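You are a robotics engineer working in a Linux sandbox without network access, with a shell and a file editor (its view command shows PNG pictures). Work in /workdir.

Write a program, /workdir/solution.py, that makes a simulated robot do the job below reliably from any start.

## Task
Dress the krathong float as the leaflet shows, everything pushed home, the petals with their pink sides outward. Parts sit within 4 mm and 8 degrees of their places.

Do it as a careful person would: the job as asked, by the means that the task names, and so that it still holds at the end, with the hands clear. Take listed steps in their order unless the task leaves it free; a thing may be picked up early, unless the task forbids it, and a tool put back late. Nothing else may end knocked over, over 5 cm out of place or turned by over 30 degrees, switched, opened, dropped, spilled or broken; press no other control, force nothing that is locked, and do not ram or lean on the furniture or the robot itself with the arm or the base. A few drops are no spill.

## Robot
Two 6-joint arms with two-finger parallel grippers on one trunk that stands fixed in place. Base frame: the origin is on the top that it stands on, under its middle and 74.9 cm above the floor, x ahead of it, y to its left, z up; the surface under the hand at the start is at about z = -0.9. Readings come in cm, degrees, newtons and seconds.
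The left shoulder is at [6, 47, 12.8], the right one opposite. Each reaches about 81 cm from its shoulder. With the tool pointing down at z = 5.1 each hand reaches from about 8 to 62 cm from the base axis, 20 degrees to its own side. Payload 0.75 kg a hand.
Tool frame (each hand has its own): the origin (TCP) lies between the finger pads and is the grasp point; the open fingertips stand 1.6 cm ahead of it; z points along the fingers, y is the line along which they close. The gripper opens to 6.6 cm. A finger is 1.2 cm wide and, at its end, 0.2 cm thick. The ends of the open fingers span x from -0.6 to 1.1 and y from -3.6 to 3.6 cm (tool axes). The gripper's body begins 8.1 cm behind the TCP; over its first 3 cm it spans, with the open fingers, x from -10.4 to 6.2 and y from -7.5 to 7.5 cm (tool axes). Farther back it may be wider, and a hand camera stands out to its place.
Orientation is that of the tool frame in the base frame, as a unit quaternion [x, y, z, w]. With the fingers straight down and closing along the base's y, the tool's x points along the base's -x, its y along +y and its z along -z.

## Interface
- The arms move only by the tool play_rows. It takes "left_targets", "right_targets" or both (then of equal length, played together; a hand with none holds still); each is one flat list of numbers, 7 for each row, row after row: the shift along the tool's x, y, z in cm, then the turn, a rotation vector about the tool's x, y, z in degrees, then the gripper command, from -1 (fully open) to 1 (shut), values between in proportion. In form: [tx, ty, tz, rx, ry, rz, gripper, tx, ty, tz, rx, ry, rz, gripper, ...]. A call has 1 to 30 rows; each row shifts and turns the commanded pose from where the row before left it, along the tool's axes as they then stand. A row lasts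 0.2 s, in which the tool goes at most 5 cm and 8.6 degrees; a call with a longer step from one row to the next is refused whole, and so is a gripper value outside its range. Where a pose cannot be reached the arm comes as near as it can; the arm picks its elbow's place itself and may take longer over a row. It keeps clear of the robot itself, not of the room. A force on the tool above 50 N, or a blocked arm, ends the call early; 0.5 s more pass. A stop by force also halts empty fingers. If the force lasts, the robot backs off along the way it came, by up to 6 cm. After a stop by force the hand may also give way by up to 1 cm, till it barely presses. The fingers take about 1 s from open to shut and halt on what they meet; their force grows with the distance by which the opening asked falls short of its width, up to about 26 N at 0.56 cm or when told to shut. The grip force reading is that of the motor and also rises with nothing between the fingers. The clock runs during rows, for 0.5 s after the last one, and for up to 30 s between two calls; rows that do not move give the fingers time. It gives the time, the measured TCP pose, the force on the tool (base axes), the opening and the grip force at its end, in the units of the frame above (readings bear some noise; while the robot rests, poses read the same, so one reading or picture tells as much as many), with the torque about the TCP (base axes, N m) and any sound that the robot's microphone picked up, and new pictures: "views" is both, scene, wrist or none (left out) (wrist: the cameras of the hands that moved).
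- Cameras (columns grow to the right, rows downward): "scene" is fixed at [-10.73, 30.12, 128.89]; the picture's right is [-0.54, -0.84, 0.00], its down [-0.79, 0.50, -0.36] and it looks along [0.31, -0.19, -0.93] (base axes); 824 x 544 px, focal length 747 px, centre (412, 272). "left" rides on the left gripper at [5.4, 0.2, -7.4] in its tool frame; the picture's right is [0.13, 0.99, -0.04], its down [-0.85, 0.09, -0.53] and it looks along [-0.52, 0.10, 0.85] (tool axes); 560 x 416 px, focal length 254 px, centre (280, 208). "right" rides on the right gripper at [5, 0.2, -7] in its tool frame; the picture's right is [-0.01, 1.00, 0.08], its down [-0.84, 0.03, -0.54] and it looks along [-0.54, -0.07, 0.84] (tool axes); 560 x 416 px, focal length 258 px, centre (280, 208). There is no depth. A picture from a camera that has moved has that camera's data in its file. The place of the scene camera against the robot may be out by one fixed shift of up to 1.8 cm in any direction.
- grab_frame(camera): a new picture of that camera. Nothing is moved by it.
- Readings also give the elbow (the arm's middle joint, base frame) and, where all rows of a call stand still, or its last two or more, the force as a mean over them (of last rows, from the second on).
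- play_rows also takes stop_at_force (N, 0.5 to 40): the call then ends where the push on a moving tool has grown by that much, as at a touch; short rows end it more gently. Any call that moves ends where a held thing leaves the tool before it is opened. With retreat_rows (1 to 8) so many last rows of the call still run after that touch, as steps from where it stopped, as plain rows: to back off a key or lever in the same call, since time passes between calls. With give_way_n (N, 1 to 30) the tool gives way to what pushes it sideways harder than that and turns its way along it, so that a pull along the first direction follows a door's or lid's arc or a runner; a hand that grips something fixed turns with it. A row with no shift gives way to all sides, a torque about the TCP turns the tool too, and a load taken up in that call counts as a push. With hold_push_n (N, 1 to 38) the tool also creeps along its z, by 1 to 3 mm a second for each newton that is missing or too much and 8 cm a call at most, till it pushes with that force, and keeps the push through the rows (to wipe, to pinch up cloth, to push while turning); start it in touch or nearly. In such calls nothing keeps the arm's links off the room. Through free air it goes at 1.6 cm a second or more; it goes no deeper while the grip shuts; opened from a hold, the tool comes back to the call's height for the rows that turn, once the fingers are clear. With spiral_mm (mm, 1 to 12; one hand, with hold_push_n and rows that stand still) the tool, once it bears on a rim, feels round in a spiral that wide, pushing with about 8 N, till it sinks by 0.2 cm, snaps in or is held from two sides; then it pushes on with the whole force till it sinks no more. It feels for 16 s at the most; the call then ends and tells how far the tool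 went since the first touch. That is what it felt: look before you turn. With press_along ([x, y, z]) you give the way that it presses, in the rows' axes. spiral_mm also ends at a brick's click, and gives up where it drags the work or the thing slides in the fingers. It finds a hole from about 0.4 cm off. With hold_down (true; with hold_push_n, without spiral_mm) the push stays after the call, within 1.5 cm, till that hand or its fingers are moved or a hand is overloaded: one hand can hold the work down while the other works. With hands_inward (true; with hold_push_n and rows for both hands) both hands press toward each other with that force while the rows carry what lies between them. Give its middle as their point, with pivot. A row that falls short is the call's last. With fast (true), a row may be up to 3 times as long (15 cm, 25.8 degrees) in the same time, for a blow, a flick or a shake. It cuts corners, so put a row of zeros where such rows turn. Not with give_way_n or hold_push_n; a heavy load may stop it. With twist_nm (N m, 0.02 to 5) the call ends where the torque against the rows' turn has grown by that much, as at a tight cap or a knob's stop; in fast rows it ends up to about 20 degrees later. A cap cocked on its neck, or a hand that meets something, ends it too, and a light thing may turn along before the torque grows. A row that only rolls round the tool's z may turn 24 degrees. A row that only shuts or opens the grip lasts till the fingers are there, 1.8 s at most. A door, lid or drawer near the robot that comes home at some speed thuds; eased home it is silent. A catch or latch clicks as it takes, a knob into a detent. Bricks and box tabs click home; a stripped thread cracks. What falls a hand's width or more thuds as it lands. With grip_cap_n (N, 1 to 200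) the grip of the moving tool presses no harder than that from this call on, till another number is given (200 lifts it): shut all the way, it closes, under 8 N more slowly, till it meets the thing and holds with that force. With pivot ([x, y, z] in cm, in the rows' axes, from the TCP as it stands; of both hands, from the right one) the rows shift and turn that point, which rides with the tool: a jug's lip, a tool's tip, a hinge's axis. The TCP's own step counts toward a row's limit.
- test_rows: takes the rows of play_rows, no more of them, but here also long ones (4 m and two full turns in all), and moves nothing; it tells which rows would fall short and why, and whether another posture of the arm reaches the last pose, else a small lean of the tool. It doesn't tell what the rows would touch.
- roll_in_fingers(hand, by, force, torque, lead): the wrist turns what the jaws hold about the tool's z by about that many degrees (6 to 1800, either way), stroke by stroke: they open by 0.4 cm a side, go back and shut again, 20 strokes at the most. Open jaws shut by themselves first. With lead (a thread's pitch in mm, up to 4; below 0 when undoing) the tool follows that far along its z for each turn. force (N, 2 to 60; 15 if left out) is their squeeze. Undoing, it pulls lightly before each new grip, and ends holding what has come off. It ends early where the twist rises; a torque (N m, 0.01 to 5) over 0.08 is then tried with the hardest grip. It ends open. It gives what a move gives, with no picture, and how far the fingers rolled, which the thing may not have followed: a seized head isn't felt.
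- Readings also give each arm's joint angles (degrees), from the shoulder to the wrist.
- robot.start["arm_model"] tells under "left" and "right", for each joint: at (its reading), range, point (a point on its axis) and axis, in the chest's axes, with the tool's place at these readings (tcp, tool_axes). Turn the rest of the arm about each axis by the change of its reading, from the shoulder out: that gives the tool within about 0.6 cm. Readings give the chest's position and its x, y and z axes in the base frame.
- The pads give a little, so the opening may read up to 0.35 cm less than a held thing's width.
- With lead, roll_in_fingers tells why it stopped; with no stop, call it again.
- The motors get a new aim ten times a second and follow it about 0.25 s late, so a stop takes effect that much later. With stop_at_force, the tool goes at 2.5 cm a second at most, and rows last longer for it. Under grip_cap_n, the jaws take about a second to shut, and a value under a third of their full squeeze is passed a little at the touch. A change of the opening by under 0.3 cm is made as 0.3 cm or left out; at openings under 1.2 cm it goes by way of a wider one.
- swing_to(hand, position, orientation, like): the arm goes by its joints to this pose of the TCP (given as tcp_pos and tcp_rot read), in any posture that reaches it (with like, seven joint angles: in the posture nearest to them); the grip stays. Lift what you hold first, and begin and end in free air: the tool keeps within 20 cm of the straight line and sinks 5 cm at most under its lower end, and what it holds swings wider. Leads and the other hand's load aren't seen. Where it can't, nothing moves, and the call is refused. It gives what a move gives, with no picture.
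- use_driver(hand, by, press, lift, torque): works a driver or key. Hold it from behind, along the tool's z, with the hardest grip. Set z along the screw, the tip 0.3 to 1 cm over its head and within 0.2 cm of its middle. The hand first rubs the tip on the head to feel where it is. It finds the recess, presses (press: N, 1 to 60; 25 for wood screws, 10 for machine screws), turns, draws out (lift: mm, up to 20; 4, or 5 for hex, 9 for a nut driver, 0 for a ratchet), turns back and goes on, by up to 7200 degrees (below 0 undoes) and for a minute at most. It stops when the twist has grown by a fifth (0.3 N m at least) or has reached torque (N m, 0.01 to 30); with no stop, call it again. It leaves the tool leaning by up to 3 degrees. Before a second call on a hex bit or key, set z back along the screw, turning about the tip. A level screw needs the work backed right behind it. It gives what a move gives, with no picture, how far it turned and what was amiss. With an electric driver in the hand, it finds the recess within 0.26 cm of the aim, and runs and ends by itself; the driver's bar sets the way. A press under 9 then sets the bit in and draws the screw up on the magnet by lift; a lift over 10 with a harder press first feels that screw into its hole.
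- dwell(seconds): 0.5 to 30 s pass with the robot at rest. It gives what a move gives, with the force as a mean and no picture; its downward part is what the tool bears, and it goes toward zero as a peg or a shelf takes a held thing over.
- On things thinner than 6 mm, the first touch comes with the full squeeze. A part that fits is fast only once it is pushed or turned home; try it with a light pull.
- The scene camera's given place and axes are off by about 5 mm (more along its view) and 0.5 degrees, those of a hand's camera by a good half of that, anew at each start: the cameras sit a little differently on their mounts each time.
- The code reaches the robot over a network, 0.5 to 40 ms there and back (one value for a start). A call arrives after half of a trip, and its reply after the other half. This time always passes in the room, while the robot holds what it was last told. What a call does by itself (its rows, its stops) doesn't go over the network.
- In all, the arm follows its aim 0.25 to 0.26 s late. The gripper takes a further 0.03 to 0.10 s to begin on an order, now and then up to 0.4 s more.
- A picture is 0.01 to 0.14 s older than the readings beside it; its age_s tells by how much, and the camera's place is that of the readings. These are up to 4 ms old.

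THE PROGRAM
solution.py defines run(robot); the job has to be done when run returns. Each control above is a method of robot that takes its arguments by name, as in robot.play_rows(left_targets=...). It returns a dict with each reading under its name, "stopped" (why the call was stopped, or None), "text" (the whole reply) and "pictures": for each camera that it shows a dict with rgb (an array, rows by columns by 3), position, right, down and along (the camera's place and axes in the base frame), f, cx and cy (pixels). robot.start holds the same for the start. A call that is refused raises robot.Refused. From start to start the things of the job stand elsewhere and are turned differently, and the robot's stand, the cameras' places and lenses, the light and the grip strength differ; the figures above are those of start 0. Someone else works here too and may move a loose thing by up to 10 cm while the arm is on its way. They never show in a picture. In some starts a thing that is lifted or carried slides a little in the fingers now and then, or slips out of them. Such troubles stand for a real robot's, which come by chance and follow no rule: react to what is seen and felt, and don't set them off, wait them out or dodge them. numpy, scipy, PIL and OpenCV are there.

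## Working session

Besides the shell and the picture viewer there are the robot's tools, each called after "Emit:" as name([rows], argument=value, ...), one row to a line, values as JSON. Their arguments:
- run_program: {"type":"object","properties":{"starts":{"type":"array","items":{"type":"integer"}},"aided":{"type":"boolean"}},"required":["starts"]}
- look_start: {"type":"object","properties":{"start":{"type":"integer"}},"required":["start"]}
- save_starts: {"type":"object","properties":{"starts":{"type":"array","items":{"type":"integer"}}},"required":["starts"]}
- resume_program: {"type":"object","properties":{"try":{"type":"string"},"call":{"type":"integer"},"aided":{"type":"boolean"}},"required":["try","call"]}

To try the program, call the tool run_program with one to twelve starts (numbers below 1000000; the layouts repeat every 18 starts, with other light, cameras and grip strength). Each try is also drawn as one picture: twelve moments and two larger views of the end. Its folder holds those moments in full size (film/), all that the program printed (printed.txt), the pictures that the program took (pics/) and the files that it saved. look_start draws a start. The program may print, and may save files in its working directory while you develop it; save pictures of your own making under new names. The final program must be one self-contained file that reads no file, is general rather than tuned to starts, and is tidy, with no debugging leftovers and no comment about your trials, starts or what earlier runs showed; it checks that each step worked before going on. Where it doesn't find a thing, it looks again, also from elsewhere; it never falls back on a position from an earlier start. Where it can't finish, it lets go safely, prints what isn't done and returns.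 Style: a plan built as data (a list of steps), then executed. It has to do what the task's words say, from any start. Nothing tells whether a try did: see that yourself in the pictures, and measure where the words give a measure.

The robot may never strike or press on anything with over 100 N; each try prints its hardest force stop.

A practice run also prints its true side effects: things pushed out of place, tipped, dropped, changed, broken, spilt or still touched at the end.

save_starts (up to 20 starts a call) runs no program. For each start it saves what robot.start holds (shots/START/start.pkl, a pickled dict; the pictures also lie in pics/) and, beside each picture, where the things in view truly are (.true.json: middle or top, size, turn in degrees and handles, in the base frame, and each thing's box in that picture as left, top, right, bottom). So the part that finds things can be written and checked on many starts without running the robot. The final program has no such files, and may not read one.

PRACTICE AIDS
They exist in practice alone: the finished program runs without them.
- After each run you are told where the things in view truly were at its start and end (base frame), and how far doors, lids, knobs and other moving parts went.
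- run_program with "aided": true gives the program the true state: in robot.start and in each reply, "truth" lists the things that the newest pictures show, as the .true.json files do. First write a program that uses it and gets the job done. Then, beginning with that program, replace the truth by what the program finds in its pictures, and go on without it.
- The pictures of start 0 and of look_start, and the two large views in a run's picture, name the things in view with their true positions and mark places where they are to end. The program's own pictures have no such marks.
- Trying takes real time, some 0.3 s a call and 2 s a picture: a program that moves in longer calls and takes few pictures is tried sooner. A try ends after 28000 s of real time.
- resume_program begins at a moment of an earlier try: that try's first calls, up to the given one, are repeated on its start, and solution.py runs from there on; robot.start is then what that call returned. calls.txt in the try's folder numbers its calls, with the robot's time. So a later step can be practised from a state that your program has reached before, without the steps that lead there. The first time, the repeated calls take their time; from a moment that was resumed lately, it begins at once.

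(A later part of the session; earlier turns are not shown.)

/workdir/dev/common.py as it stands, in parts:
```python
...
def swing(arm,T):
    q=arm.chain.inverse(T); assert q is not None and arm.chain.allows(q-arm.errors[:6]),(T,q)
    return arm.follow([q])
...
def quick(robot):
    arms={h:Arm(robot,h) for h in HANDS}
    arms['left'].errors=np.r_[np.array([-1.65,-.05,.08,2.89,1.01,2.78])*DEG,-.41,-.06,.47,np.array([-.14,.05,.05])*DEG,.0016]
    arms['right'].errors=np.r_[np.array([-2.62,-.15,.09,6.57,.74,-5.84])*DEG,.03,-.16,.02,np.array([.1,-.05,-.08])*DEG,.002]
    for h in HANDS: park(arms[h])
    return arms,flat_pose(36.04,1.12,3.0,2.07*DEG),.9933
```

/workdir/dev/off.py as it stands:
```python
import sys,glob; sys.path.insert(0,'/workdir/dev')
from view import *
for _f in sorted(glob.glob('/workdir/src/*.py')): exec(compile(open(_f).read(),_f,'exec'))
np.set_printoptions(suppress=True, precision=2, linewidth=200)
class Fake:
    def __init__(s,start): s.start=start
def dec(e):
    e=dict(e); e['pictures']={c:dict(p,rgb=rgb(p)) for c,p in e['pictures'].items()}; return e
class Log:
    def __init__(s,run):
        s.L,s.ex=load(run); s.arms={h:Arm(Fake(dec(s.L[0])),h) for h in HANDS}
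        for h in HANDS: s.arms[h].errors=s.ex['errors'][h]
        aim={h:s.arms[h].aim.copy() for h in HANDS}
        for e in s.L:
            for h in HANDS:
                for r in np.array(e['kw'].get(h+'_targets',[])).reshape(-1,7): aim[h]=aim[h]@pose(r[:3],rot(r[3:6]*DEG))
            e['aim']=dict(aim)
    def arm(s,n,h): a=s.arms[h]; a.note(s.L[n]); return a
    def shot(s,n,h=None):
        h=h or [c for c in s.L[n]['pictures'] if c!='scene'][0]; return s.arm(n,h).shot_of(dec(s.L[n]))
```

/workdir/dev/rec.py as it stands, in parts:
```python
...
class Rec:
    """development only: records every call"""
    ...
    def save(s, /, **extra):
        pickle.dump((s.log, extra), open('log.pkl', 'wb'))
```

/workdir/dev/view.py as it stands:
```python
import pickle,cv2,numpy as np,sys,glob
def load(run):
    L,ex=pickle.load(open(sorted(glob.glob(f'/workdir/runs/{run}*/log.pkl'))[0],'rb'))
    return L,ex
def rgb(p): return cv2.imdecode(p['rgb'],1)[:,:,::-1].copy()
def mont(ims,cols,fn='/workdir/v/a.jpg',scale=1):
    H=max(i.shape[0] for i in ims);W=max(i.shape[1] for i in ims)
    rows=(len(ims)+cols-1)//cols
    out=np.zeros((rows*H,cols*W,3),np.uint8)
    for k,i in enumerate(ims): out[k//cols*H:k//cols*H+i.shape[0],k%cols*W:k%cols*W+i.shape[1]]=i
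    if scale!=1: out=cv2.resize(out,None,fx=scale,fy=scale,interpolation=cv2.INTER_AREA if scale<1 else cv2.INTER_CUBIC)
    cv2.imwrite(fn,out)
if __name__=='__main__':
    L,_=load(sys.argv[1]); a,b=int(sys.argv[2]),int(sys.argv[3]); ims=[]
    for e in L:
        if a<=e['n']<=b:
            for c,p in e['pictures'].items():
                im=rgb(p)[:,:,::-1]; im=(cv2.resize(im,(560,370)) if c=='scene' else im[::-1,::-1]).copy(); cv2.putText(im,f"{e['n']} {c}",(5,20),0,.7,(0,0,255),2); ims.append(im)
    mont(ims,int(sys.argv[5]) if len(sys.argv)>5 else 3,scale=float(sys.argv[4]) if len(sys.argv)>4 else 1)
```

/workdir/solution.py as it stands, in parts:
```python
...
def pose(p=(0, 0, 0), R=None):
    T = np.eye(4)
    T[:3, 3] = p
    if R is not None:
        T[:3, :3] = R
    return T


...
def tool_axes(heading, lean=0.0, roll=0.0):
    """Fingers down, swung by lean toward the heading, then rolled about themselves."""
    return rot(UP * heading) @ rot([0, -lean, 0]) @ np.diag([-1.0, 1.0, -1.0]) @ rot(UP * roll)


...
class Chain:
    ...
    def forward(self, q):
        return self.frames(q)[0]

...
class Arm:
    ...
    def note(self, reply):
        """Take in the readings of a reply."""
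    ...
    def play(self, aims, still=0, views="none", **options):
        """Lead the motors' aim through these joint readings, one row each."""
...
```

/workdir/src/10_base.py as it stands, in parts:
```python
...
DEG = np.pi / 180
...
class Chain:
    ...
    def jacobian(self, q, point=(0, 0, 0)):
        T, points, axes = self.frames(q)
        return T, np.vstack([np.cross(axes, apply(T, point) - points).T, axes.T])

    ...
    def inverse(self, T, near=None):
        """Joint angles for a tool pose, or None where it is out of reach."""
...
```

View /workdir/start0/pics/000_scene.png

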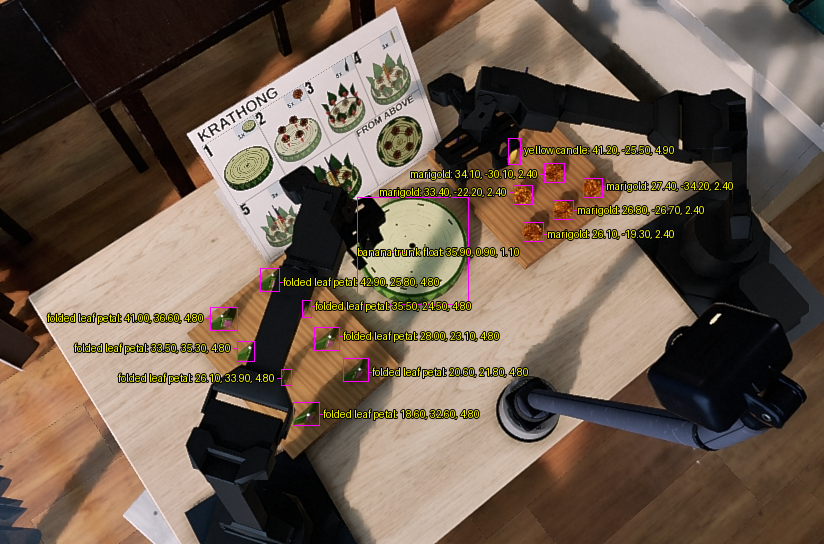

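View /workdir/v/m1.jpg

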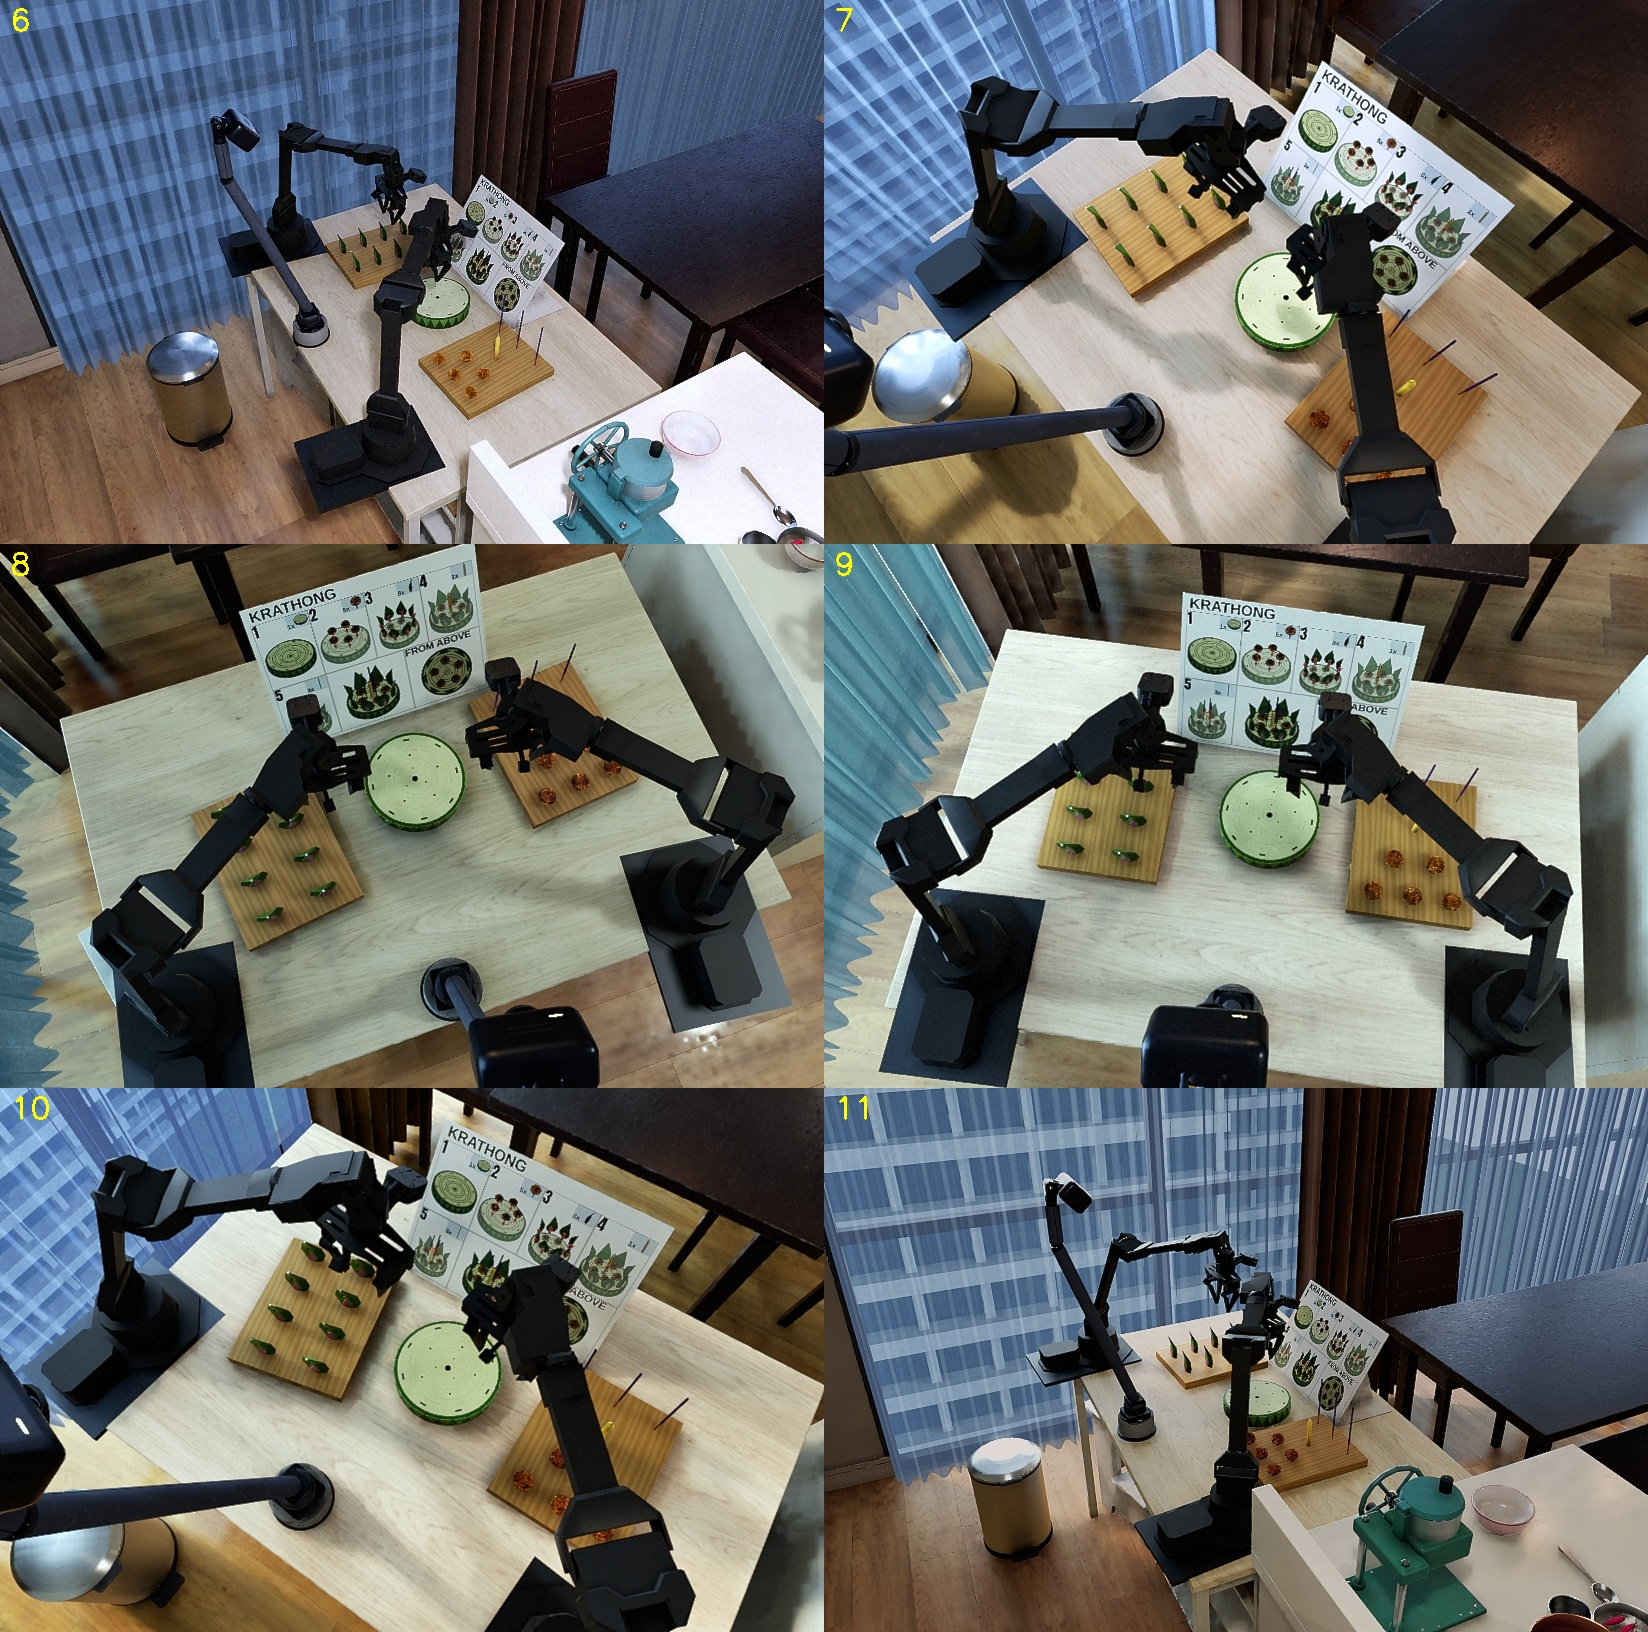

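```bash
cd /workdir && ls runs runs/009* shots/0 shots/0/pics && python3 -c "
import json
d=json.load(open('shots/0/pics/'+[f for f in __import__('os').listdir('shots/0/pics') if 'scene' in f and 'true' in f][0]))
print(json.dumps(d)[:5000])"
```

```text
runs:
002_start1
004_start0
005_start0
005_start14
006_start0
007_start0
008_start0
009_start0
009_start14

runs/009_start0:
calls.txt
film
film.png
log.pkl
pics
printed.txt
solution.py

runs/009_start14:
calls.txt
film
film.png
log.pkl
pics
printed.txt
solution.py

shots/0:
pics
start.pkl

shots/0/pics:
000_left.json
000_left.png
000_left.true.json
000_right.json
000_right.png
000_right.true.json
000_scene.json
000_scene.png
000_scene.true.json
{"time_s": 0.0, "things": [{"name": "banana trunk float", "centre": [35.9, 0.9, 1.1], "size": [19.9, 19.9, 4.0], "yaw": -88.0, "tilt": 0, "foot_top_z": [-0.9, 3.1], "box": [357, 197, 468, 304]}, {"name": "marigold", "centre": [26.1, -19.3, 2.4], "size": [3.5, 3.5, 5.3], "yaw": -30.0, "tilt": 0, "foot_top_z": [-0.3, 5.0], "box": [523, 222, 543, 241]}, {"name": "marigold", "centre": [26.8, -26.7, 2.4], "size": [3.5, 3.5, 5.3], "yaw": -40.0, "tilt": 0, "foot_top_z": [-0.3, 5.0], "box": [553, 200, 573, 219]}, {"name": "marigold", "centre": [27.4, -34.2, 2.4], "size": [3.5, 3.5, 5.3], "yaw": 15.0, "tilt": 0, "foot_top_z": [-0.3, 5.0], "box": [583, 178, 602, 197]}, {"name": "marigold", "centre": [33.4, -22.2, 2.4], "size": [3.5, 3.5, 5.3], "yaw": -160.0, "tilt": 0, "foot_top_z": [-0.3, 5.0], "box": [513, 185, 532, 204]}, {"name": "marigold", "centre": [34.1, -30.1, 2.4], "size": [3.5, 3.5, 5.3], "yaw": -44.0, "tilt": 0, "foot_top_z": [-0.3, 5.0], "box": [544, 163, 564, 182]}, {"name": "folded leaf petal", "centre": [18.6, 32.6, 4.8], "size": [5.6, 1.9, 10.0], "yaw": -80.0, "tilt": 0,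 "foot_top_z": [-0.3, 9.8], "box": [293, 402, 319, 425]}, {"name": "folded leaf petal", "centre": [20.6, 21.8, 4.8], "size": [5.6, 1.9, 10.0], "yaw": -80.0, "tilt": 0, "foot_top_z": [-0.3, 9.8], "box": [343, 358, 368, 381]}, {"name": "folded leaf petal", "centre": [26.1, 33.9, 4.8], "size": [5.6, 1.9, 10.0], "yaw": -80.0, "tilt": 0, "foot_top_z": [-0.3, 9.8], "box": [281, 369, 291, 385]}, {"name": "folded leaf petal", "centre": [28.0, 23.1, 4.8], "size": [5.6, 1.9, 10.0], "yaw": -80.0, "tilt": 0, "foot_top_z": [-0.3, 9.8], "box": [314, 327, 339, 350]}, {"name": "folded leaf petal", "centre": [33.5, 35.3, 4.8], "size": [5.6, 1.9, 10.0], "yaw": -80.0, "tilt": 0, "foot_top_z": [-0.3, 9.8], "box": [237, 341, 254, 361]}, {"name": "folded leaf petal", "centre": [35.5, 24.5, 4.8], "size": [5.6, 1.9, 10.0], "yaw": -80.0, "tilt": 0, "foot_top_z": [-0.3, 9.8], "box": [302, 300, 311, 317]}, {"name": "folded leaf petal", "centre": [41.0, 36.6, 4.8], "size": [5.6, 1.9, 10.0], "yaw": -80.0, "tilt": 0, "foot_top_z": [-0.3, 9.8], "box": [210, 307, 237, 330]}, {"name": "folded leaf petal", "centre": [42.9, 25.8, 4.8], "size": [5.6, 1.9, 10.0], "yaw": -80.0, "tilt": 0, "foot_top_z": [-0.3, 9.8], "box": [260, 268, 279, 291]}, {"name": "yellow candle", "centre": [41.2, -25.5, 4.9], "size": [1.2, 1.2, 10.7], "yaw": -156.0, "tilt": 0, "foot_top_z": [-0.4, 10.3], "box": [508, 138, 520, 164]}, {"name": "incense stick", "centre": [48.0, -17.0, 8.1], "size": [0.5, 0.5, 17.0], "yaw": -85.0, "tilt": 1, "foot_top_z": [-0.4, 16.7]}]}
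```

```bash
cd /workdir && cat > dev/a10.py <<'E'
exec(open('/workdir/dev/off.py').read())
g=Log('009_start14')
import sys
a,b,h=int(sys.argv[1]),int(sys.argv[2]),sys.argv[3]
last=None;la=None
for n in range(a,b):
    e=g.L[n]
    if h+'_targets' not in e['kw']: continue
    A=g.arm(n,h); aq=A.chain.inverse(e['aim'][h],A.q)
    if last is not None: print(n,len(e['kw'][h+'_targets'])//7,'daim',(aq-la)/DEG,'dq',(A.q-last)/DEG,'lag',(A.q-aq)/DEG,A.force)
    last=A.q.copy();la=aq
E
grep -v "press\|NOTE" runs/009_start14/printed.txt | cut -c1-200 | head -40; python3 dev/a10.py 42 95 left
```

```text
cal [34.8   1.49  3.64] 4.947769037666444 0.9589037718187413 0.1878212115078597 {'name': 'banana trunk float', 'centre': [34.7, 1.8, 1.7], 'size': [19.1, 19.1, 3.8], 'yaw': -84.0, 'tilt': 0, 'foot_top
left [ 1.36  0.29 -0.12 -1.55 -2.49  1.43] [ 0.09 -0.   -0.1 ] [0.03 0.09 0.04] 0.02299820834143835
right [-1.19  0.06  0.17  1.16  1.34  1.32] [ 0.07  0.13 -0.02] [-0.51 -0.01  0.  ] 0.2301186543832768
===== petal 5 (0, 0)
up 50 t 104.3 40 tool [18.74 23.93 16.56] w 0.76 {'centre': [18.0, 23.8, 16.6], 'yaw': -83.0, 'tilt': 2, 'foot_top_z': [11.7, 21.6]}
  float 10 [-0.01  0.06 -0.  ] score 0.8740047216415405
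  float 7 [-0.01  0.04 -0.  ] score 0.9032802581787109
  hold [-0.01 -0.16 -0.07] [ 1.83 -1.08  0.01] [-0.25  2.42 -2.83 -1.52 -2.06 -1.14]
gauged 55 t 112.5 58 tool [26.62  0.71  9.75] w 0.76 {'centre': [26.3, 0.8, 9.8], 'yaw': -84.0, 'tilt': 1, 'foot_top_z': [4.9, 14.7]}
  settle True 7
  hole [26.58  0.78  3.64] left 0.8232733932602461
released 82 t 136.3 103 tool [26.76  1.46 14.96] w 3.06 {'centre': [26.1, 0.9, 6.6], 'yaw': -84.0, 'tilt': 0, 'foot_top_z': [1.7, 11.4]}
===== incense 14 (0, 0)
up 93 t 158.4 135 tool [ 44.94 -17.44  18.29] w 0.36 {'centre': [44.8, -17.1, 16.8], 'yaw': -82.0, 'tilt': 2, 'foot_top_z': [8.7, 25.0]}
  float 5 [ 0.   -0.08  0.  ] score 0.818985104560852
  float 10 [ 0.05 -0.07 -0.  ] score 0.9552496671676636
  hold [-0.1  -0.13  0.34] [-0.28 -1.5   0.01] [-0.39 -3.47 -0.39 -0.63  1.82 -0.9 ]
gauged 98 t 166.4 148 tool [36.86  1.68 14.19] w 0.36 {'centre': [36.5, 1.8, 12.6], 'yaw': -61.0, 'tilt': 2, 'foot_top_z': [4.5, 20.8]}
  settle True 11
  hole [36.99  1.68  3.64] left 0.8654863426699446
released 128 t 192.8 198 tool [37.09  1.62 20.83] w 2.45 {'centre': [36.6, 2.2, 9.8], 'yaw': -61.0, 'tilt': 3, 'foot_top_z': [1.6, 17.9]}
===== candle 0 (0, 0)
up 142 t 215.0 233 tool [ 38.48 -25.69  16.55] w 1.04 {'centre': [38.4, -25.5, 14.0], 'yaw': 5.0, 'tilt': 2, 'foot_top_z': [8.9, 19.2]}
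  float 6 [ 0.03 -0.04 -0.  ] score 0.8400771021842957
  float 9 [ 0.08 -0.04 -0.  ] score 0.9356537461280823
  hold [-0.29 -0.05 -0.28] [-1.37 -0.26 -0.03] [-0.18  0.63  0.43  0.57 -0.12 -0.63]
gauged 147 t 223.9 249 tool [34.63  1.52 12.25] w 1.04 {'centre': [34.2, 1.5, 9.6], 'yaw': 31.0, 'tilt': 1, 'foot_top_z': [4.5, 14.7]}
  settle True 8
  hole [34.8   1.49  3.64] left 0.309262716751622
released 179 t 251.2 311 tool [34.6   0.97 13.65] w 3.02 {'centre': [34.8, 1.8, 6.7], 'yaw': 31.0, 'tilt': 0, 'foot_top_z': [1.6, 11.8]}
43 2 daim [ 0. -0.  0.  0. -0.  0.] dq [-0.08 -0.07  0.16  0.23 -0.18 -0.1 ] lag [-0.    0.55 -0.23  0.1   0.19 -0.39] [ 4.6 -5.8  1.8]
44 11 daim [ -1.07  16.4   11.55  23.95 -19.47 -30.08] dq [ -0.99  14.92  11.41  23.94 -19.38 -29.86] lag [ 0.08 -0.93 -0.37  0.08  0.28 -0.18] [0.1 0.3 5. ]
45 1 daim [ 0.06  0.88  0.05  0.37 -0.17 -0.52] dq [ 0.02  0.81  0.25  0.26 -0.41 -0.53] lag [ 0.05 -1.   -0.17 -0.03  0.05 -0.19] [-0.5  3.5  2.4]
46 1 daim [ 0.09  0.09 -0.16  0.35 -0.04 -0.04] dq [-0.11  0.32 -0.05  0.91 -0.   -0.7 ] lag [-0.16 -0.77 -0.06  0.53  0.08 -0.84] [-1.6  0.2  3.9]
47 5 daim [-0.  0. -0.  0.  0. -0.] dq [-0.03  0.07 -0.05 -0.8  -0.    0.81] lag [-0.18 -0.7  -0.11 -0.27  0.08 -0.04] [-0.7  3.9  1.5]
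48 9 daim [  0.18  -8.25  -3.36 -11.69   6.    13.23] dq [  0.17  -6.79  -2.83 -11.03   5.51  12.48] lag [-0.19  0.76  0.42  0.39 -0.41 -0.79] [ 1.2 -2.6 -6.2]
49 4 daim [  0.01  -9.44 -11.22 -14.39  17.26  18.85] dq [ -0.03  -9.82 -10.89 -14.77  17.14  19.32] lag [-0.22  0.38  0.76  0.01 -0.53 -0.32] [ 1.5 -2.6 -4.6]
50 2 daim [-0.  0. -0.  0.  0. -0.] dq [ 0.05 -0.   -0.25 -0.21  0.17  0.22] lag [-0.17  0.38  0.51 -0.2  -0.36 -0.1 ] [ 1.8 -1.3 -6.8]
51 10 daim [ 14.8   49.05 -41.52  -5.24 -11.1   13.17] dq [ 14.82  47.87 -41.4   -5.59 -10.52  13.57] lag [-0.16 -0.8   0.63 -0.55  0.22  0.3 ] [-3.8  6.3 -0.1]
52 5 daim [-0.08  3.1   4.34  4.5  -5.86 -5.2 ] dq [ 0.14  3.26  3.2   3.83 -5.82 -4.45] lag [ 0.06 -0.64 -0.5  -1.22  0.26  1.05] [ 0.8 -0.3  3. ]
54 2 daim [-0.  0.  0.  0.  0. -0.] dq [ 0.    0.01  0.04  0.06 -0.07 -0.03] lag [ 0.06 -0.63 -0.47 -1.15  0.18  1.02] [ 1.6 -0.5  4.2]
56 2 daim [-1.33 -1.01  2.66  7.16 -2.28 -7.23] dq [-1.11  0.05  2.73  7.3  -2.3  -7.52] lag [ 0.28  0.43 -0.4  -1.02  0.16  0.74] [ 2.7 -4.8  1. ]
57 1 daim [-0.06  0.   -0.06 -0.83 -0.17  0.78] dq [-0.21 -0.01  0.   -0.56  0.01  0.33] lag [ 0.13  0.42 -0.34 -0.75  0.34  0.29] [ 2.4 -3.8  0.6]
58 1 daim [ 0.21  0.   -0.34  0.35 -0.04 -0.06] dq [-0.02 -0.02  0.04  0.58 -0.1  -0.3 ] lag [-0.1   0.4   0.04 -0.52  0.28  0.04] [-2.5  2.4 -1.1]
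59 1 daim [ 0.07 -0.   -0.09  0.16 -0.01 -0.26] dq [ 0.01  0.   -0.06 -0.02  0.    0.05] lag [-0.16  0.4   0.07 -0.71  0.3   0.35] [-2.7  3.7 -2.4]
60 1 daim [ 0.04  0.   -0.01  0.13  0.07 -0.09] dq [0. 0. 0. 0. 0. 0.] lag [-0.2   0.4   0.08 -0.83  0.22  0.44] [-2.5  4.3 -3.3]
61 1 daim [ 0.04  0.   -0.01  0.13  0.07 -0.09] dq [ 0.19  0.04  0.01 -0.04 -0.04  0.31] lag [-0.06  0.44  0.1  -1.    0.12  0.85] [-1.7  2.8 -3. ]
62 1 daim [-0.08 -0.   -0.02 -0.57 -0.07 -0.12] dq [-0.01 -0.01  0.01  0.23 -0.   -0.98] lag [ 0.02  0.43  0.12 -0.2   0.19 -0.01] [-0.6 -0.4  0. ]
63 1 daim [-0.1  -0.    0.05 -0.35 -0.06  0.64] dq [-0.04  0.   -0.02 -0.26  0.01  0.29] lag [ 0.08  0.43  0.06 -0.12  0.25 -0.36] [-1.1  2.9 -1.6]
64 1 daim [-0.02  0.23  0.23  0.49 -0.41 -0.41] dq [-0.02 -0.    0.01 -0.02 -0.16  0.11] lag [ 0.07  0.2  -0.16 -0.63  0.5   0.16] [ 1.  -0.4  0.2]
65 1 daim [-0.01  0.19  0.17  0.    0.13  0.05] dq [ 0.01 -0.02  0.04  0.01 -0.2  -0.01] lag [ 0.09  0.   -0.28 -0.62  0.17  0.1 ] [ 2.6 -2.7  1.8]
66 1 daim [0.01 0.16 0.2  0.   0.16 0.06] dq [ 0.01 -0.01  0.34  0.16 -0.02  0.08] lag [ 0.09 -0.17 -0.15 -0.46 -0.01  0.12] [ 2.  -2.9  2.6]
67 1 daim [-0.    0.32  0.07  0.4  -0.25 -0.42] dq [ 0.01 -0.    0.12  0.33 -0.27 -0.27] lag [ 0.1  -0.49 -0.09 -0.53 -0.02  0.27] [ 1.3 -2.3  2.7]
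68 1 daim [-0.02  0.27  0.05 -0.01  0.15 -0.04] dq [ 0.01  0.14 -0.02 -0.31  0.15  0.19] lag [ 0.12 -0.62 -0.16 -0.83 -0.02  0.5 ] [-2.3  3.7  0.8]
69 1 daim [-0.    0.36  0.01  0.38 -0.21 -0.39] dq [-0.    0.14  0.02  0.22 -0.01 -0.27] lag [ 0.12 -0.84 -0.14 -1.    0.18  0.63] [-1.5  2.6  3.1]
70 1 daim [-0.01  0.36 -0.    0.32 -0.18 -0.33] dq [-0.02  0.45 -0.04  0.49 -0.27 -0.44] lag [ 0.11 -0.75 -0.18 -0.83  0.1   0.52] [-1.5  1.   4.1]
71 1 daim [-0.01  0.29  0.19  0.71 -0.57 -0.76] dq [ 0.04  0.4   0.04  0.21 -0.22 -0.26] lag [ 0.16 -0.64 -0.32 -1.34  0.45  1.02] [-0.6  1.9  3.9]
72 1 daim [-0.03  0.29  0.24  0.89 -0.7  -0.96] dq [-0.01  0.19  0.35  1.1  -0.91 -1.01] lag [ 0.18 -0.74 -0.21 -1.13  0.23  0.97] [0.  1.1 4.1]
73 1 daim [-0.01  0.23  0.19  0.4  -0.24 -0.5 ] dq [-0.    0.19  0.18  0.59 -0.36 -0.63] lag [ 0.19 -0.79 -0.21 -0.94  0.11  0.84] [ 0.4 -1.3  3.8]
74 1 daim [-0.02  0.23  0.18  0.36 -0.22 -0.47] dq [ 0.02  0.15  0.19  0.4  -0.3  -0.49] lag [ 0.23 -0.87 -0.21 -0.89  0.03  0.82] [0.5 0.5 5.6]
75 1 daim [-0.02  0.24  0.16  0.33 -0.19 -0.42] dq [-0.04  0.07  0.06  0.31 -0.13 -0.39] lag [ 0.2  -1.03 -0.31 -0.9   0.09  0.86] [-2.1  1.7  6.5]
76 1 daim [-0.01  0.21  0.14  0.02  0.03 -0.1 ] dq [-0.04  0.02  0.1   0.45 -0.08 -0.54] lag [ 0.17 -1.21 -0.35 -0.48 -0.02  0.42] [-0.4  1.  10.1]
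77 1 daim [ 0.    0.2   0.12 -0.15  0.08  0.09] dq [-0.    0.03 -0.01  0.02 -0.01  0.02] lag [ 0.16 -1.39 -0.49 -0.31 -0.12  0.35] [ 0.6 -1.   9.1]
78 2 daim [ 0.  0. -0. -0.  0.  0.] dq [ 0.01  0.02 -0.01  0.   -0.01  0.  ] lag [ 0.17 -1.37 -0.49 -0.3  -0.12  0.35] [-0.5  0.   8.5]
80 5 daim [ 0.  0. -0. -0.  0.  0.] dq [ 0.01  0.7   0.18 -0.4  -0.04 -0.01] lag [ 0.18 -0.68 -0.32 -0.7  -0.16  0.34] [ 1.  -0.4  3.5]
81 12 daim [ -0.    -9.63  -8.36 -12.54  13.09  14.54] dq [ -0.07  -7.64  -7.18 -11.98  12.55  14.21] lag [ 0.1   1.31  0.86 -0.14 -0.71  0.02] [ 0.2 -0.4 -5.2]
82 2 daim [ 0.  0.  0.  0. -0. -0.] dq [-0.01 -0.01  0.01 -0.    0.01 -0.  ] lag [ 0.1   1.3   0.87 -0.14 -0.7   0.02] [ 1.  -1.3 -5.2]
84 11 daim [ -4.26 -31.66  11.27 -25.02  41.7   40.49] dq [ -3.85 -32.22  10.21 -25.    41.81  40.4 ] lag [ 0.5   0.74 -0.19 -0.13 -0.58 -0.08] [ 3.9 -6.3  2.1]
```

```bash
cd /workdir && cat > dev/a11.py <<'E'
import json,glob,numpy as np
np.set_printoptions(suppress=True,precision=1,linewidth=220)
for s in range(18):
    T={}
    for f in glob.glob(f'shots/{s}/pics/*.true.json'):
        for t in json.load(open(f))['things']: T[(t['name'],tuple(t['centre']))]=t
    g=lambda n:[t for t in T.values() if n in t['name']]
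    fl=g('float')[0]; sc=fl['size'][0]/20
    P=np.array([t['centre'][:2] for t in g('petal')]); M=np.array([t['centre'][:2] for t in g('marigold')])
    print(s,'s',round(sc,2),'fl',fl['centre'][:2],fl['yaw'],'P',len(P),P.mean(0),set(t['yaw'] for t in g('petal')),'M',len(M),M.mean(0),'C',[t['centre'][:2] for t in g('candle')],'I',[t['centre'][:2] for t in g('incense')],set(t['name'] for t in T.values())-{'banana trunk float','marigold','folded leaf petal','yellow candle','incense stick'})
E
python3 dev/a11.py
```

```text
0 s 0.99 fl [35.9, 0.9] -88.0 P 8 [30.8 29.2] {-80.0} M 5 [ 29.6 -26.5] C [[41.2, -25.5]] I [[48.0, -17.0]] set()
1 s 0.92 fl [37.0, 0.0] -85.0 P 8 [32.7 31.3] {-88.0, -87.0} M 5 [ 28.1 -25.3] C [[38.9, -25.2]] I [[45.5, -17.7]] set()
2 s 0.94 fl [34.3, -2.3] -93.0 P 8 [28.1 28.2] {-85.0} M 4 [ 26.  -29.7] C [[36.2, -27.2]] I [[42.5, -19.0], [43.4, -26.4]] set()
3 s 0.96 fl [38.6, -3.0] -74.0 P 8 [31.7 26.9] {-89.0} M 5 [ 31.2 -30.7] C [] I [[48.7, -21.3], [49.8, -29.1]] set()
4 s 0.96 fl [38.8, -3.1] -86.0 P 8 [34.2 27.4] {-86.0} M 5 [ 31.3 -31.7] C [[42.5, -30.6]] I [[48.7, -22.1]] set()
5 s 0.97 fl [34.9, -4.7] -96.0 P 8 [32.1 28.6] {-94.0} M 5 [ 23.5 -29.2] C [[34.9, -29.8]] I [[42.4, -22.2]] set()
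6 s 0.98 fl [39.2, -3.1] -88.0 P 8 [31.7 27.3] {-85.0} M 5 [ 32.7 -34. ] C [[44.0, -31.9]] I [[50.1, -23.0]] set()
7 s 0.97 fl [36.4, -2.1] -90.0 P 8 [30.6 29.4] {-96.0, -97.0} M 5 [ 27.2 -29.4] C [[38.6, -28.9]] I [[45.3, -20.7]] set()
8 s 0.93 fl [38.8, -2.1] -90.0 P 8 [30.1 25.9] {-76.0} M 5 [ 33.9 -31.5] C [] I [[49.6, -20.2], [51.4, -27.5]] set()
9 s 0.93 fl [36.7, -2.7] -94.0 P 7 [34.2 26.5] {-92.0} M 5 [ 26.5 -29.5] C [[37.4, -29.9]] I [[44.2, -30.2], [44.1, -37.5]] set()
10 s 0.96 fl [33.3, -5.7] -85.0 P 8 [27.1 21.5] {-72.0} M 5 [ 27.9 -34.8] C [[39.1, -33.8]] I [[45.6, -25.3]] set()
11 s 0.97 fl [35.4, -6.6] -97.0 P 7 [34.3 23.7] {-91.0} M 5 [ 24.9 -31.5] C [[36.2, -32.4]] I [[44.4, -25.2], [43.8, -33.0]] set()
12 s 0.97 fl [36.4, -3.1] -89.0 P 8 [34.9 27.1] {-94.0, -93.0} M 5 [ 25.1 -30.4] C [[36.4, -30.9]] I [[43.8, -23.4]] set()
13 s 0.93 fl [39.8, -2.3] -88.0 P 8 [32.5 28.3] {-88.0, -89.0} M 5 [ 31.3 -30.1] C [[42.2, -29.3]] I [[48.7, -21.2]] set()
14 s 0.96 fl [34.7, 1.8] -84.0 P 8 [28.5 30.2] {-84.0, -83.0} M 5 [ 27.5 -26.4] C [[38.7, -25.5]] I [[45.0, -17.4]] set()
15 s 0.93 fl [39.9, -7.0] -89.0 P 8 [30.1 23.7] {-87.0, -86.0} M 5 [ 31.9 -33.6] C [[42.7, -32.3]] I [[48.5, -24.0]] set()
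16 s 0.97 fl [40.6, -1.5] -98.0 P 8 [38.2 30.2] {-94.0} M 5 [ 26.9 -26.3] C [[38.3, -27.3]] I [[46.2, -20.2]] set()
17 s 0.94 fl [36.5, 2.1] -95.0 P 8 [36.2 31.8] {-99.0, -98.0} M 4 [ 23.2 -23.2] C [[33.6, -25.4]] I [[41.0, -18.3], [40.9, -25.7]] set()
```

```bash
cd /workdir && cat > dev/a12.py <<'E'
exec(open('/workdir/dev/off.py').read())
import sys
g=Log(sys.argv[4])
a,b,h=int(sys.argv[1]),int(sys.argv[2]),sys.argv[3]
last=None;la=None
for n in range(a,b):
    e=g.L[n]
    if h+'_targets' not in e['kw']: continue
    A=g.arm(n,h); aq=A.chain.inverse(e['aim'][h],A.q)
    T,J=A.chain.jacobian(A.q); J[:3]/=100
    tau=J.T@np.r_[A.force,e[h+'_wrist_torque']]
    if last is not None: print(n,len(e['kw'][h+'_targets'])//7,'j4',round(A.q[4]/DEG),'dq',(A.q-last)/DEG,'lag',(A.q-aq)/DEG,'tau',tau)
    last=A.q.copy();la=aq
E
python3 dev/a12.py 42 85 left 009_start14;  python3 dev/a12.py 95 125 right 009_start14
```

```text
43 2 j4 48 dq [-0.08 -0.07  0.16  0.23 -0.18 -0.1 ] lag [-0.    0.55 -0.23  0.1   0.19 -0.39] tau [-0.21  0.01 -2.27  0.35 -1.06 -0.02]
44 11 j4 29 dq [ -0.99  14.92  11.41  23.94 -19.38 -29.86] lag [ 0.08 -0.93 -0.37  0.08  0.28 -0.18] tau [ 0.15 -1.08 -1.29  0.19  0.23 -0.06]
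45 1 j4 29 dq [ 0.02  0.81  0.25  0.26 -0.41 -0.53] lag [ 0.05 -1.   -0.17 -0.03  0.05 -0.19] tau [-0.18 -0.22  0.51 -0.09  0.37  0.04]
46 1 j4 29 dq [-0.11  0.32 -0.05  0.91 -0.   -0.7 ] lag [-0.16 -0.77 -0.06  0.53  0.08 -0.84] tau [ 0.37 -0.88 -0.66  0.18  0.32 -0.02]
47 5 j4 29 dq [-0.03  0.07 -0.05 -0.8  -0.    0.81] lag [-0.18 -0.7  -0.11 -0.27  0.08 -0.04] tau [-0.24 -0.11  0.79 -0.22  0.23 -0.03]
48 9 j4 34 dq [  0.17  -6.79  -2.83 -11.03   5.51  12.48] lag [-0.19  0.76  0.42  0.39 -0.41 -0.79] tau [-0.15  1.23  0.94 -0.15 -0.42  0.04]
49 4 j4 51 dq [ -0.03  -9.82 -10.89 -14.77  17.14  19.32] lag [-0.22  0.38  0.76  0.01 -0.53 -0.32] tau [-0.14  1.03  0.82 -0.1  -0.4   0.04]
50 2 j4 51 dq [ 0.05 -0.   -0.25 -0.21  0.17  0.22] lag [-0.17  0.38  0.51 -0.2  -0.36 -0.1 ] tau [-0.37  1.52  1.8  -0.43 -0.22  0.03]
51 10 j4 41 dq [ 14.82  47.87 -41.4   -5.59 -10.52  13.57] lag [-0.16 -0.8   0.63 -0.55  0.22  0.3 ] tau [ 0.53  0.27  2.33 -0.11  1.58  0.  ]
52 5 j4 35 dq [ 0.14  3.26  3.2   3.83 -5.82 -4.45] lag [ 0.06 -0.64 -0.5  -1.22  0.26  1.05] tau [-0.16 -1.29 -1.07  0.05 -0.12 -0.05]
54 2 j4 35 dq [ 0.    0.01  0.04  0.06 -0.07 -0.03] lag [ 0.06 -0.63 -0.47 -1.15  0.18  1.02] tau [-0.49 -1.87 -1.65  0.04 -0.33 -0.05]
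56 2 j4 33 dq [-1.11  0.05  2.73  7.3  -2.3  -7.52] lag [ 0.28  0.43 -0.4  -1.02  0.16  0.74] tau [-0.03 -0.47 -1.85  0.22 -0.63 -0.04]
57 1 j4 33 dq [-0.21 -0.01  0.   -0.56  0.01  0.33] lag [ 0.13  0.42 -0.34 -0.75  0.34  0.29] tau [-0.15 -0.23 -1.39  0.23 -0.47  0.04]
58 1 j4 33 dq [-0.02 -0.02  0.04  0.58 -0.1  -0.3 ] lag [-0.1   0.4   0.04 -0.52  0.28  0.04] tau [ 0.5   0.51  1.28 -0.13  0.47 -0.01]
59 1 j4 33 dq [ 0.01  0.   -0.06 -0.02  0.    0.05] lag [-0.16  0.4   0.07 -0.71  0.3   0.35] tau [ 0.35  1.17  2.1  -0.21  0.72  0.  ]
60 1 j4 33 dq [0. 0. 0. 0. 0. 0.] lag [-0.2   0.4   0.08 -0.83  0.22  0.44] tau [ 0.13  1.63  2.55 -0.35  0.78 -0.01]
61 1 j4 33 dq [ 0.19  0.04  0.01 -0.04 -0.04  0.31] lag [-0.06  0.44  0.1  -1.    0.12  0.85] tau [ 0.1   1.5   1.99 -0.24  0.59  0.02]
62 1 j4 33 dq [-0.01 -0.01  0.01  0.23 -0.   -0.98] lag [ 0.02  0.43  0.12 -0.2   0.19 -0.01] tau [ 0.38  0.04  0.03  0.04  0.11 -0.02]
63 1 j4 33 dq [-0.04  0.   -0.02 -0.26  0.01  0.29] lag [ 0.08  0.43  0.06 -0.12  0.25 -0.36] tau [-0.14  0.93  1.55 -0.18  0.56  0.05]
64 1 j4 32 dq [-0.02 -0.    0.01 -0.02 -0.16  0.11] lag [ 0.07  0.2  -0.16 -0.63  0.5   0.16] tau [-0.2   0.11 -0.1  -0.03  0.09 -0.02]
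65 1 j4 32 dq [ 0.01 -0.02  0.04  0.01 -0.2  -0.01] lag [ 0.09  0.   -0.28 -0.62  0.17  0.1 ] tau [-0.47 -0.85 -1.61  0.06 -0.57 -0.06]
66 1 j4 32 dq [ 0.01 -0.01  0.34  0.16 -0.02  0.08] lag [ 0.09 -0.17 -0.15 -0.46 -0.01  0.12] tau [-0.08 -1.17 -1.78  0.13 -0.43 -0.09]
67 1 j4 32 dq [ 0.01 -0.    0.12  0.33 -0.27 -0.27] lag [ 0.1  -0.49 -0.09 -0.53 -0.02  0.27] tau [ 0.04 -1.24 -1.6   0.19 -0.34 -0.04]
68 1 j4 32 dq [ 0.01  0.14 -0.02 -0.31  0.15  0.19] lag [ 0.12 -0.62 -0.16 -0.83 -0.02  0.5 ] tau [ 0.13 -0.41  0.89 -0.08  0.41  0.01]
69 1 j4 32 dq [-0.    0.14  0.02  0.22 -0.01 -0.27] lag [ 0.12 -0.84 -0.14 -1.    0.18  0.63] tau [ 0.24 -1.25 -0.   -0.01  0.45 -0.05]
70 1 j4 32 dq [-0.02  0.45 -0.04  0.49 -0.27 -0.44] lag [ 0.11 -0.75 -0.18 -0.83  0.1   0.52] tau [ 0.58 -1.8  -0.79  0.2   0.27 -0.03]
71 1 j4 32 dq [ 0.04  0.4   0.04  0.21 -0.22 -0.26] lag [ 0.16 -0.64 -0.32 -1.34  0.45  1.02] tau [ 0.04 -1.63 -0.56  0.03  0.27 -0.06]
72 1 j4 31 dq [-0.01  0.19  0.35  1.1  -0.91 -1.01] lag [ 0.18 -0.74 -0.21 -1.13  0.23  0.97] tau [-0.06 -1.69 -0.86  0.13  0.19  0.  ]
73 1 j4 30 dq [-0.    0.19  0.18  0.59 -0.36 -0.63] lag [ 0.19 -0.79 -0.21 -0.94  0.11  0.84] tau [ 0.27 -1.71 -1.53  0.18 -0.12 -0.06]
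74 1 j4 30 dq [ 0.02  0.15  0.19  0.4  -0.3  -0.49] lag [ 0.23 -0.87 -0.21 -0.89  0.03  0.82] tau [-0.17 -2.44 -1.6   0.17 -0.03 -0.01]
75 1 j4 30 dq [-0.04  0.07  0.06  0.31 -0.13 -0.39] lag [ 0.2  -1.03 -0.31 -0.9   0.09  0.86] tau [ 0.59 -2.96 -1.34  0.21  0.16 -0.03]
76 1 j4 30 dq [-0.04  0.02  0.1   0.45 -0.08 -0.54] lag [ 0.17 -1.21 -0.35 -0.48 -0.02  0.42] tau [ 0.11 -4.48 -2.75  0.36 -0.03  0.  ]
77 1 j4 30 dq [-0.    0.03 -0.01  0.02 -0.01  0.02] lag [ 0.16 -1.39 -0.49 -0.31 -0.12  0.35] tau [ 0.04 -4.31 -3.33  0.55 -0.42  0.06]
78 2 j4 30 dq [ 0.01  0.02 -0.01  0.   -0.01  0.  ] lag [ 0.17 -1.37 -0.49 -0.3  -0.12  0.35] tau [ 0.37 -3.96 -2.67  0.46 -0.12  0.01]
80 5 j4 30 dq [ 0.01  0.7   0.18 -0.4  -0.04 -0.01] lag [ 0.18 -0.68 -0.32 -0.7  -0.16  0.34] tau [-0.35 -1.74 -1.46  0.2  -0.34  0.03]
81 12 j4 42 dq [ -0.07  -7.64  -7.18 -11.98  12.55  14.21] lag [ 0.1   1.31  0.86 -0.14 -0.71  0.02] tau [-0.12  2.34  1.64 -0.23  0.1   0.03]
82 2 j4 42 dq [-0.01 -0.01  0.01 -0.    0.01 -0.  ] lag [ 0.1   1.3   0.87 -0.14 -0.7   0.02] tau [-0.31  2.31  1.28 -0.25 -0.18  0.02]
84 11 j4 84 dq [ -3.85 -32.22  10.21 -25.    41.81  40.4 ] lag [ 0.5   0.74 -0.19 -0.13 -0.58 -0.08] tau [ 0.13  0.06 -2.28  0.16 -1.74 -0.02]
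97 2 j4 40 dq [ 0.01  0.05  0.02 -0.03 -0.11  0.03] lag [-0.06 -0.75 -0.08 -0.39  0.18  0.17] tau [-0.26 -1.63 -1.15 -0.1  -0.2  -0.04]
99 2 j4 41 dq [-0.18  1.3  -0.81  0.7   0.6  -0.31] lag [ 0.18 -0.99  1.01 -0.27 -0.51  0.04] tau [-0.04  0.56  3.18 -0.1   1.91 -0.05]
100 1 j4 41 dq [-0.    0.1  -0.21 -0.3   0.09  0.53] lag [ 0.2  -0.89  0.34 -0.2   0.37  0.18] tau [ 0.29 -0.52  1.76  0.16  1.46  0.04]
101 1 j4 41 dq [ 0.01  0.04  0.01 -0.13 -0.17  0.04] lag [ 0.21 -0.85  0.02 -0.38  0.46  0.4 ] tau [-0.49 -1.05  0.19 -0.05  0.54  0.03]
102 1 j4 40 dq [-0.01  0.17 -0.01 -0.07 -0.25  0.12] lag [ 0.16 -0.68 -0.15 -0.55  0.35  0.61] tau [ 0.33 -1.81 -1.16  0.1  -0.15  0.01]
103 1 j4 40 dq [ 0.   -0.04  0.13  0.12  0.04 -0.6 ] lag [ 0.1  -0.73  0.08 -0.58 -0.05  0.18] tau [ 0.1  -1.78 -1.49 -0.05 -0.47 -0.06]
104 1 j4 40 dq [-0.03  0.   -0.02  0.21  0.1   0.42] lag [ 0.04 -0.73  0.21 -0.48  0.05  0.08] tau [-0.39 -0.57  0.55 -0.08  0.38 -0.  ]
105 1 j4 40 dq [-0.01  0.01  0.02  0.24 -0.1  -0.14] lag [ 0.02 -0.71  0.33 -0.26  0.08  0.24] tau [-0.05 -1.43 -0.68 -0.1   0.06 -0.04]
106 1 j4 40 dq [-0.    0.02  0.   -0.1  -0.01  0.03] lag [ 0.03 -0.7   0.41 -0.02  0.07  0.45] tau [-0.11  0.51  2.59  0.06  1.54  0.05]
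107 1 j4 40 dq [ 0.02  0.05 -0.04  0.12  0.08 -0.71] lag [ 0.05 -0.65  0.43  0.18  0.11 -0.12] tau [-0.18  0.87  3.33 -0.    1.88  0.02]
108 1 j4 40 dq [-0.01 -0.01  0.   -0.68  0.01  0.91] lag [ 0.07  0.15  0.48 -0.4   0.16  0.33] tau [-0.2   0.22  0.57  0.04  0.39  0.04]
109 1 j4 40 dq [-0.   -0.01  0.01  0.08  0.    0.01] lag [-0.03  0.14  0.57 -0.57  0.17  0.44] tau [-0.12  1.22  1.97 -0.08  1.02 -0.05]
110 1 j4 40 dq [ 0.02 -0.   -0.08  0.42 -0.01 -0.52] lag [-0.08  0.14  0.58 -0.35  0.19  0.06] tau [-0.35  1.51  2.43 -0.14  1.12 -0.07]
111 1 j4 40 dq [-0.01  0.   -0.    0.06 -0.11 -0.11] lag [-0.09  0.01  0.3  -0.28  0.48 -0.1 ] tau [-0.23 -0.02  0.18 -0.1   0.29 -0.03]
112 1 j4 40 dq [ 0.   -0.01  0.02  0.   -0.06  0.  ] lag [-0.09 -0.27  0.24 -0.25  0.16 -0.19] tau [-0.15 -0.82 -0.59 -0.12 -0.04 -0.05]
113 1 j4 40 dq [-0.01  0.03 -0.04  0.17 -0.05  0.07] lag [-0.1  -0.5   0.11 -0.05 -0.14 -0.21] tau [-0.16 -1.53 -1.35 -0.17 -0.41 -0.09]
114 1 j4 40 dq [ 0.04  0.03  0.34 -0.22 -0.09  0.08] lag [-0.04 -0.68  0.27 -0.21 -0.46 -0.17] tau [-0.32 -1.78 -2.03 -0.03 -0.77  0.06]
115 1 j4 40 dq [-0.01 -0.03  0.27 -0.02 -0.34 -0.  ] lag [-0.04 -0.9   0.35 -0.22 -0.42 -0.2 ] tau [ 0.04 -1.39 -1.23 -0.02 -0.31 -0.02]
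116 1 j4 40 dq [-0.02  0.39  0.06 -0.01  0.28 -0.03] lag [-0.05 -0.77  0.33 -0.22 -0.14 -0.27] tau [ 0.01 -0.42  1.16  0.03  0.78  0.02]
117 1 j4 39 dq [ 0.03  0.13  0.06  0.11 -0.9   0.02] lag [-0.02 -0.95  0.36 -0.11 -0.   -0.31] tau [ 0.12 -2.48 -1.73 -0.05 -0.3  -0.05]
118 1 j4 39 dq [ 0.14  0.26 -0.01 -0.6  -0.09  1.09] lag [ 0.13 -0.9   0.16 -0.68 -0.22  0.75] tau [ 0.16 -1.56 -1.24  0.09 -0.34  0.05]
119 1 j4 39 dq [ 0.01 -0.02  0.45  0.12 -0.43 -0.59] lag [ 0.2  -0.99  0.22 -0.72 -0.18  0.46] tau [ 0.11 -1.37 -1.39 -0.06 -0.43 -0.04]
120 1 j4 38 dq [-0.01  0.19  0.2   0.1  -0.3  -0.21] lag [ 0.24 -0.96  0.15 -0.73 -0.1   0.36] tau [-0.46 -1.86 -1.7  -0.13 -0.52 -0.01]
121 1 j4 38 dq [-0.01  0.12  0.33  0.06 -0.5  -0.03] lag [ 0.29 -0.97  0.18 -0.76 -0.07  0.4 ] tau [ 0.57 -2.54 -1.84  0.02 -0.44 -0.05]
122 1 j4 37 dq [-0.01  0.08  0.08  0.01 -0.31 -0.  ] lag [ 0.34 -1.04 -0.02 -0.82  0.11  0.46] tau [ 0.24 -2.73 -1.19 -0.01  0.08 -0.03]
123 1 j4 37 dq [-0.12  0.    0.05  0.31 -0.24 -0.08] lag [ 0.26 -1.21 -0.2  -0.58 -0.09  0.43] tau [ 0.32 -4.34 -3.38 -0.04 -0.93 -0.06]
124 2 j4 37 dq [-0.    0.01 -0.02 -0.   -0.01 -0.  ] lag [ 0.26 -1.2  -0.22 -0.58 -0.1   0.43] tau [ 0.33 -4.57 -3.64 -0.04 -1.08 -0.07]
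```

```bash
cd /workdir && cat > dev/e6.py <<'E'

def run(robot):
    robot=Rec(robot); arms={}
    try:
        arms,top,s=quick(robot); a=arms['right']
        swing(a,pose([33,-3,14],tool_axes(60*DEG,30*DEG)))
        def sw(q):
            T=a.chain.forward(q); like=np.insert(q,2,0)/DEG
            t=robot.last['time']; t0=_time.time()
            r=robot.swing_to(hand='right',position=[float(v) for v in T[:3,3]],orientation=[float(v) for v in Rotation.from_matrix(T[:3,:3]).as_quat()],like=[float(v) for v in like])
            a.note(r); a.aim,a.aim_q=T,q; return round(r['time']-t,1),round(_time.time()-t0,1)
        def pl(q):
            a.play([q]); return ''
        q=a.aim_q.copy(); print(sw(q)); print(robot.last['text'])
        for f in (sw,pl):
            for j,d in ((0,.06),(1,.2),(2,.12),(3,.15),(4,.15),(5,.15)):
                for sg in [1]*6+[-1]*(14 if j==1 else 8):
                    q=q.copy(); q[j]+=sg*d*DEG; l=a.q.copy(); t=f(q)
                    print(f.__name__,robot.n,j,sg,'dq',(a.q-l)/DEG,'lag',(a.q-q)/DEG,a.force,t)
    finally:
        robot.save(errors={h:a.errors for h,a in arms.items()},top=top,s=s)
        print(' '*2000)
E
cat src/*.py dev/rec.py dev/common.py dev/e6.py > solution.py
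```

```text
(no output)
```

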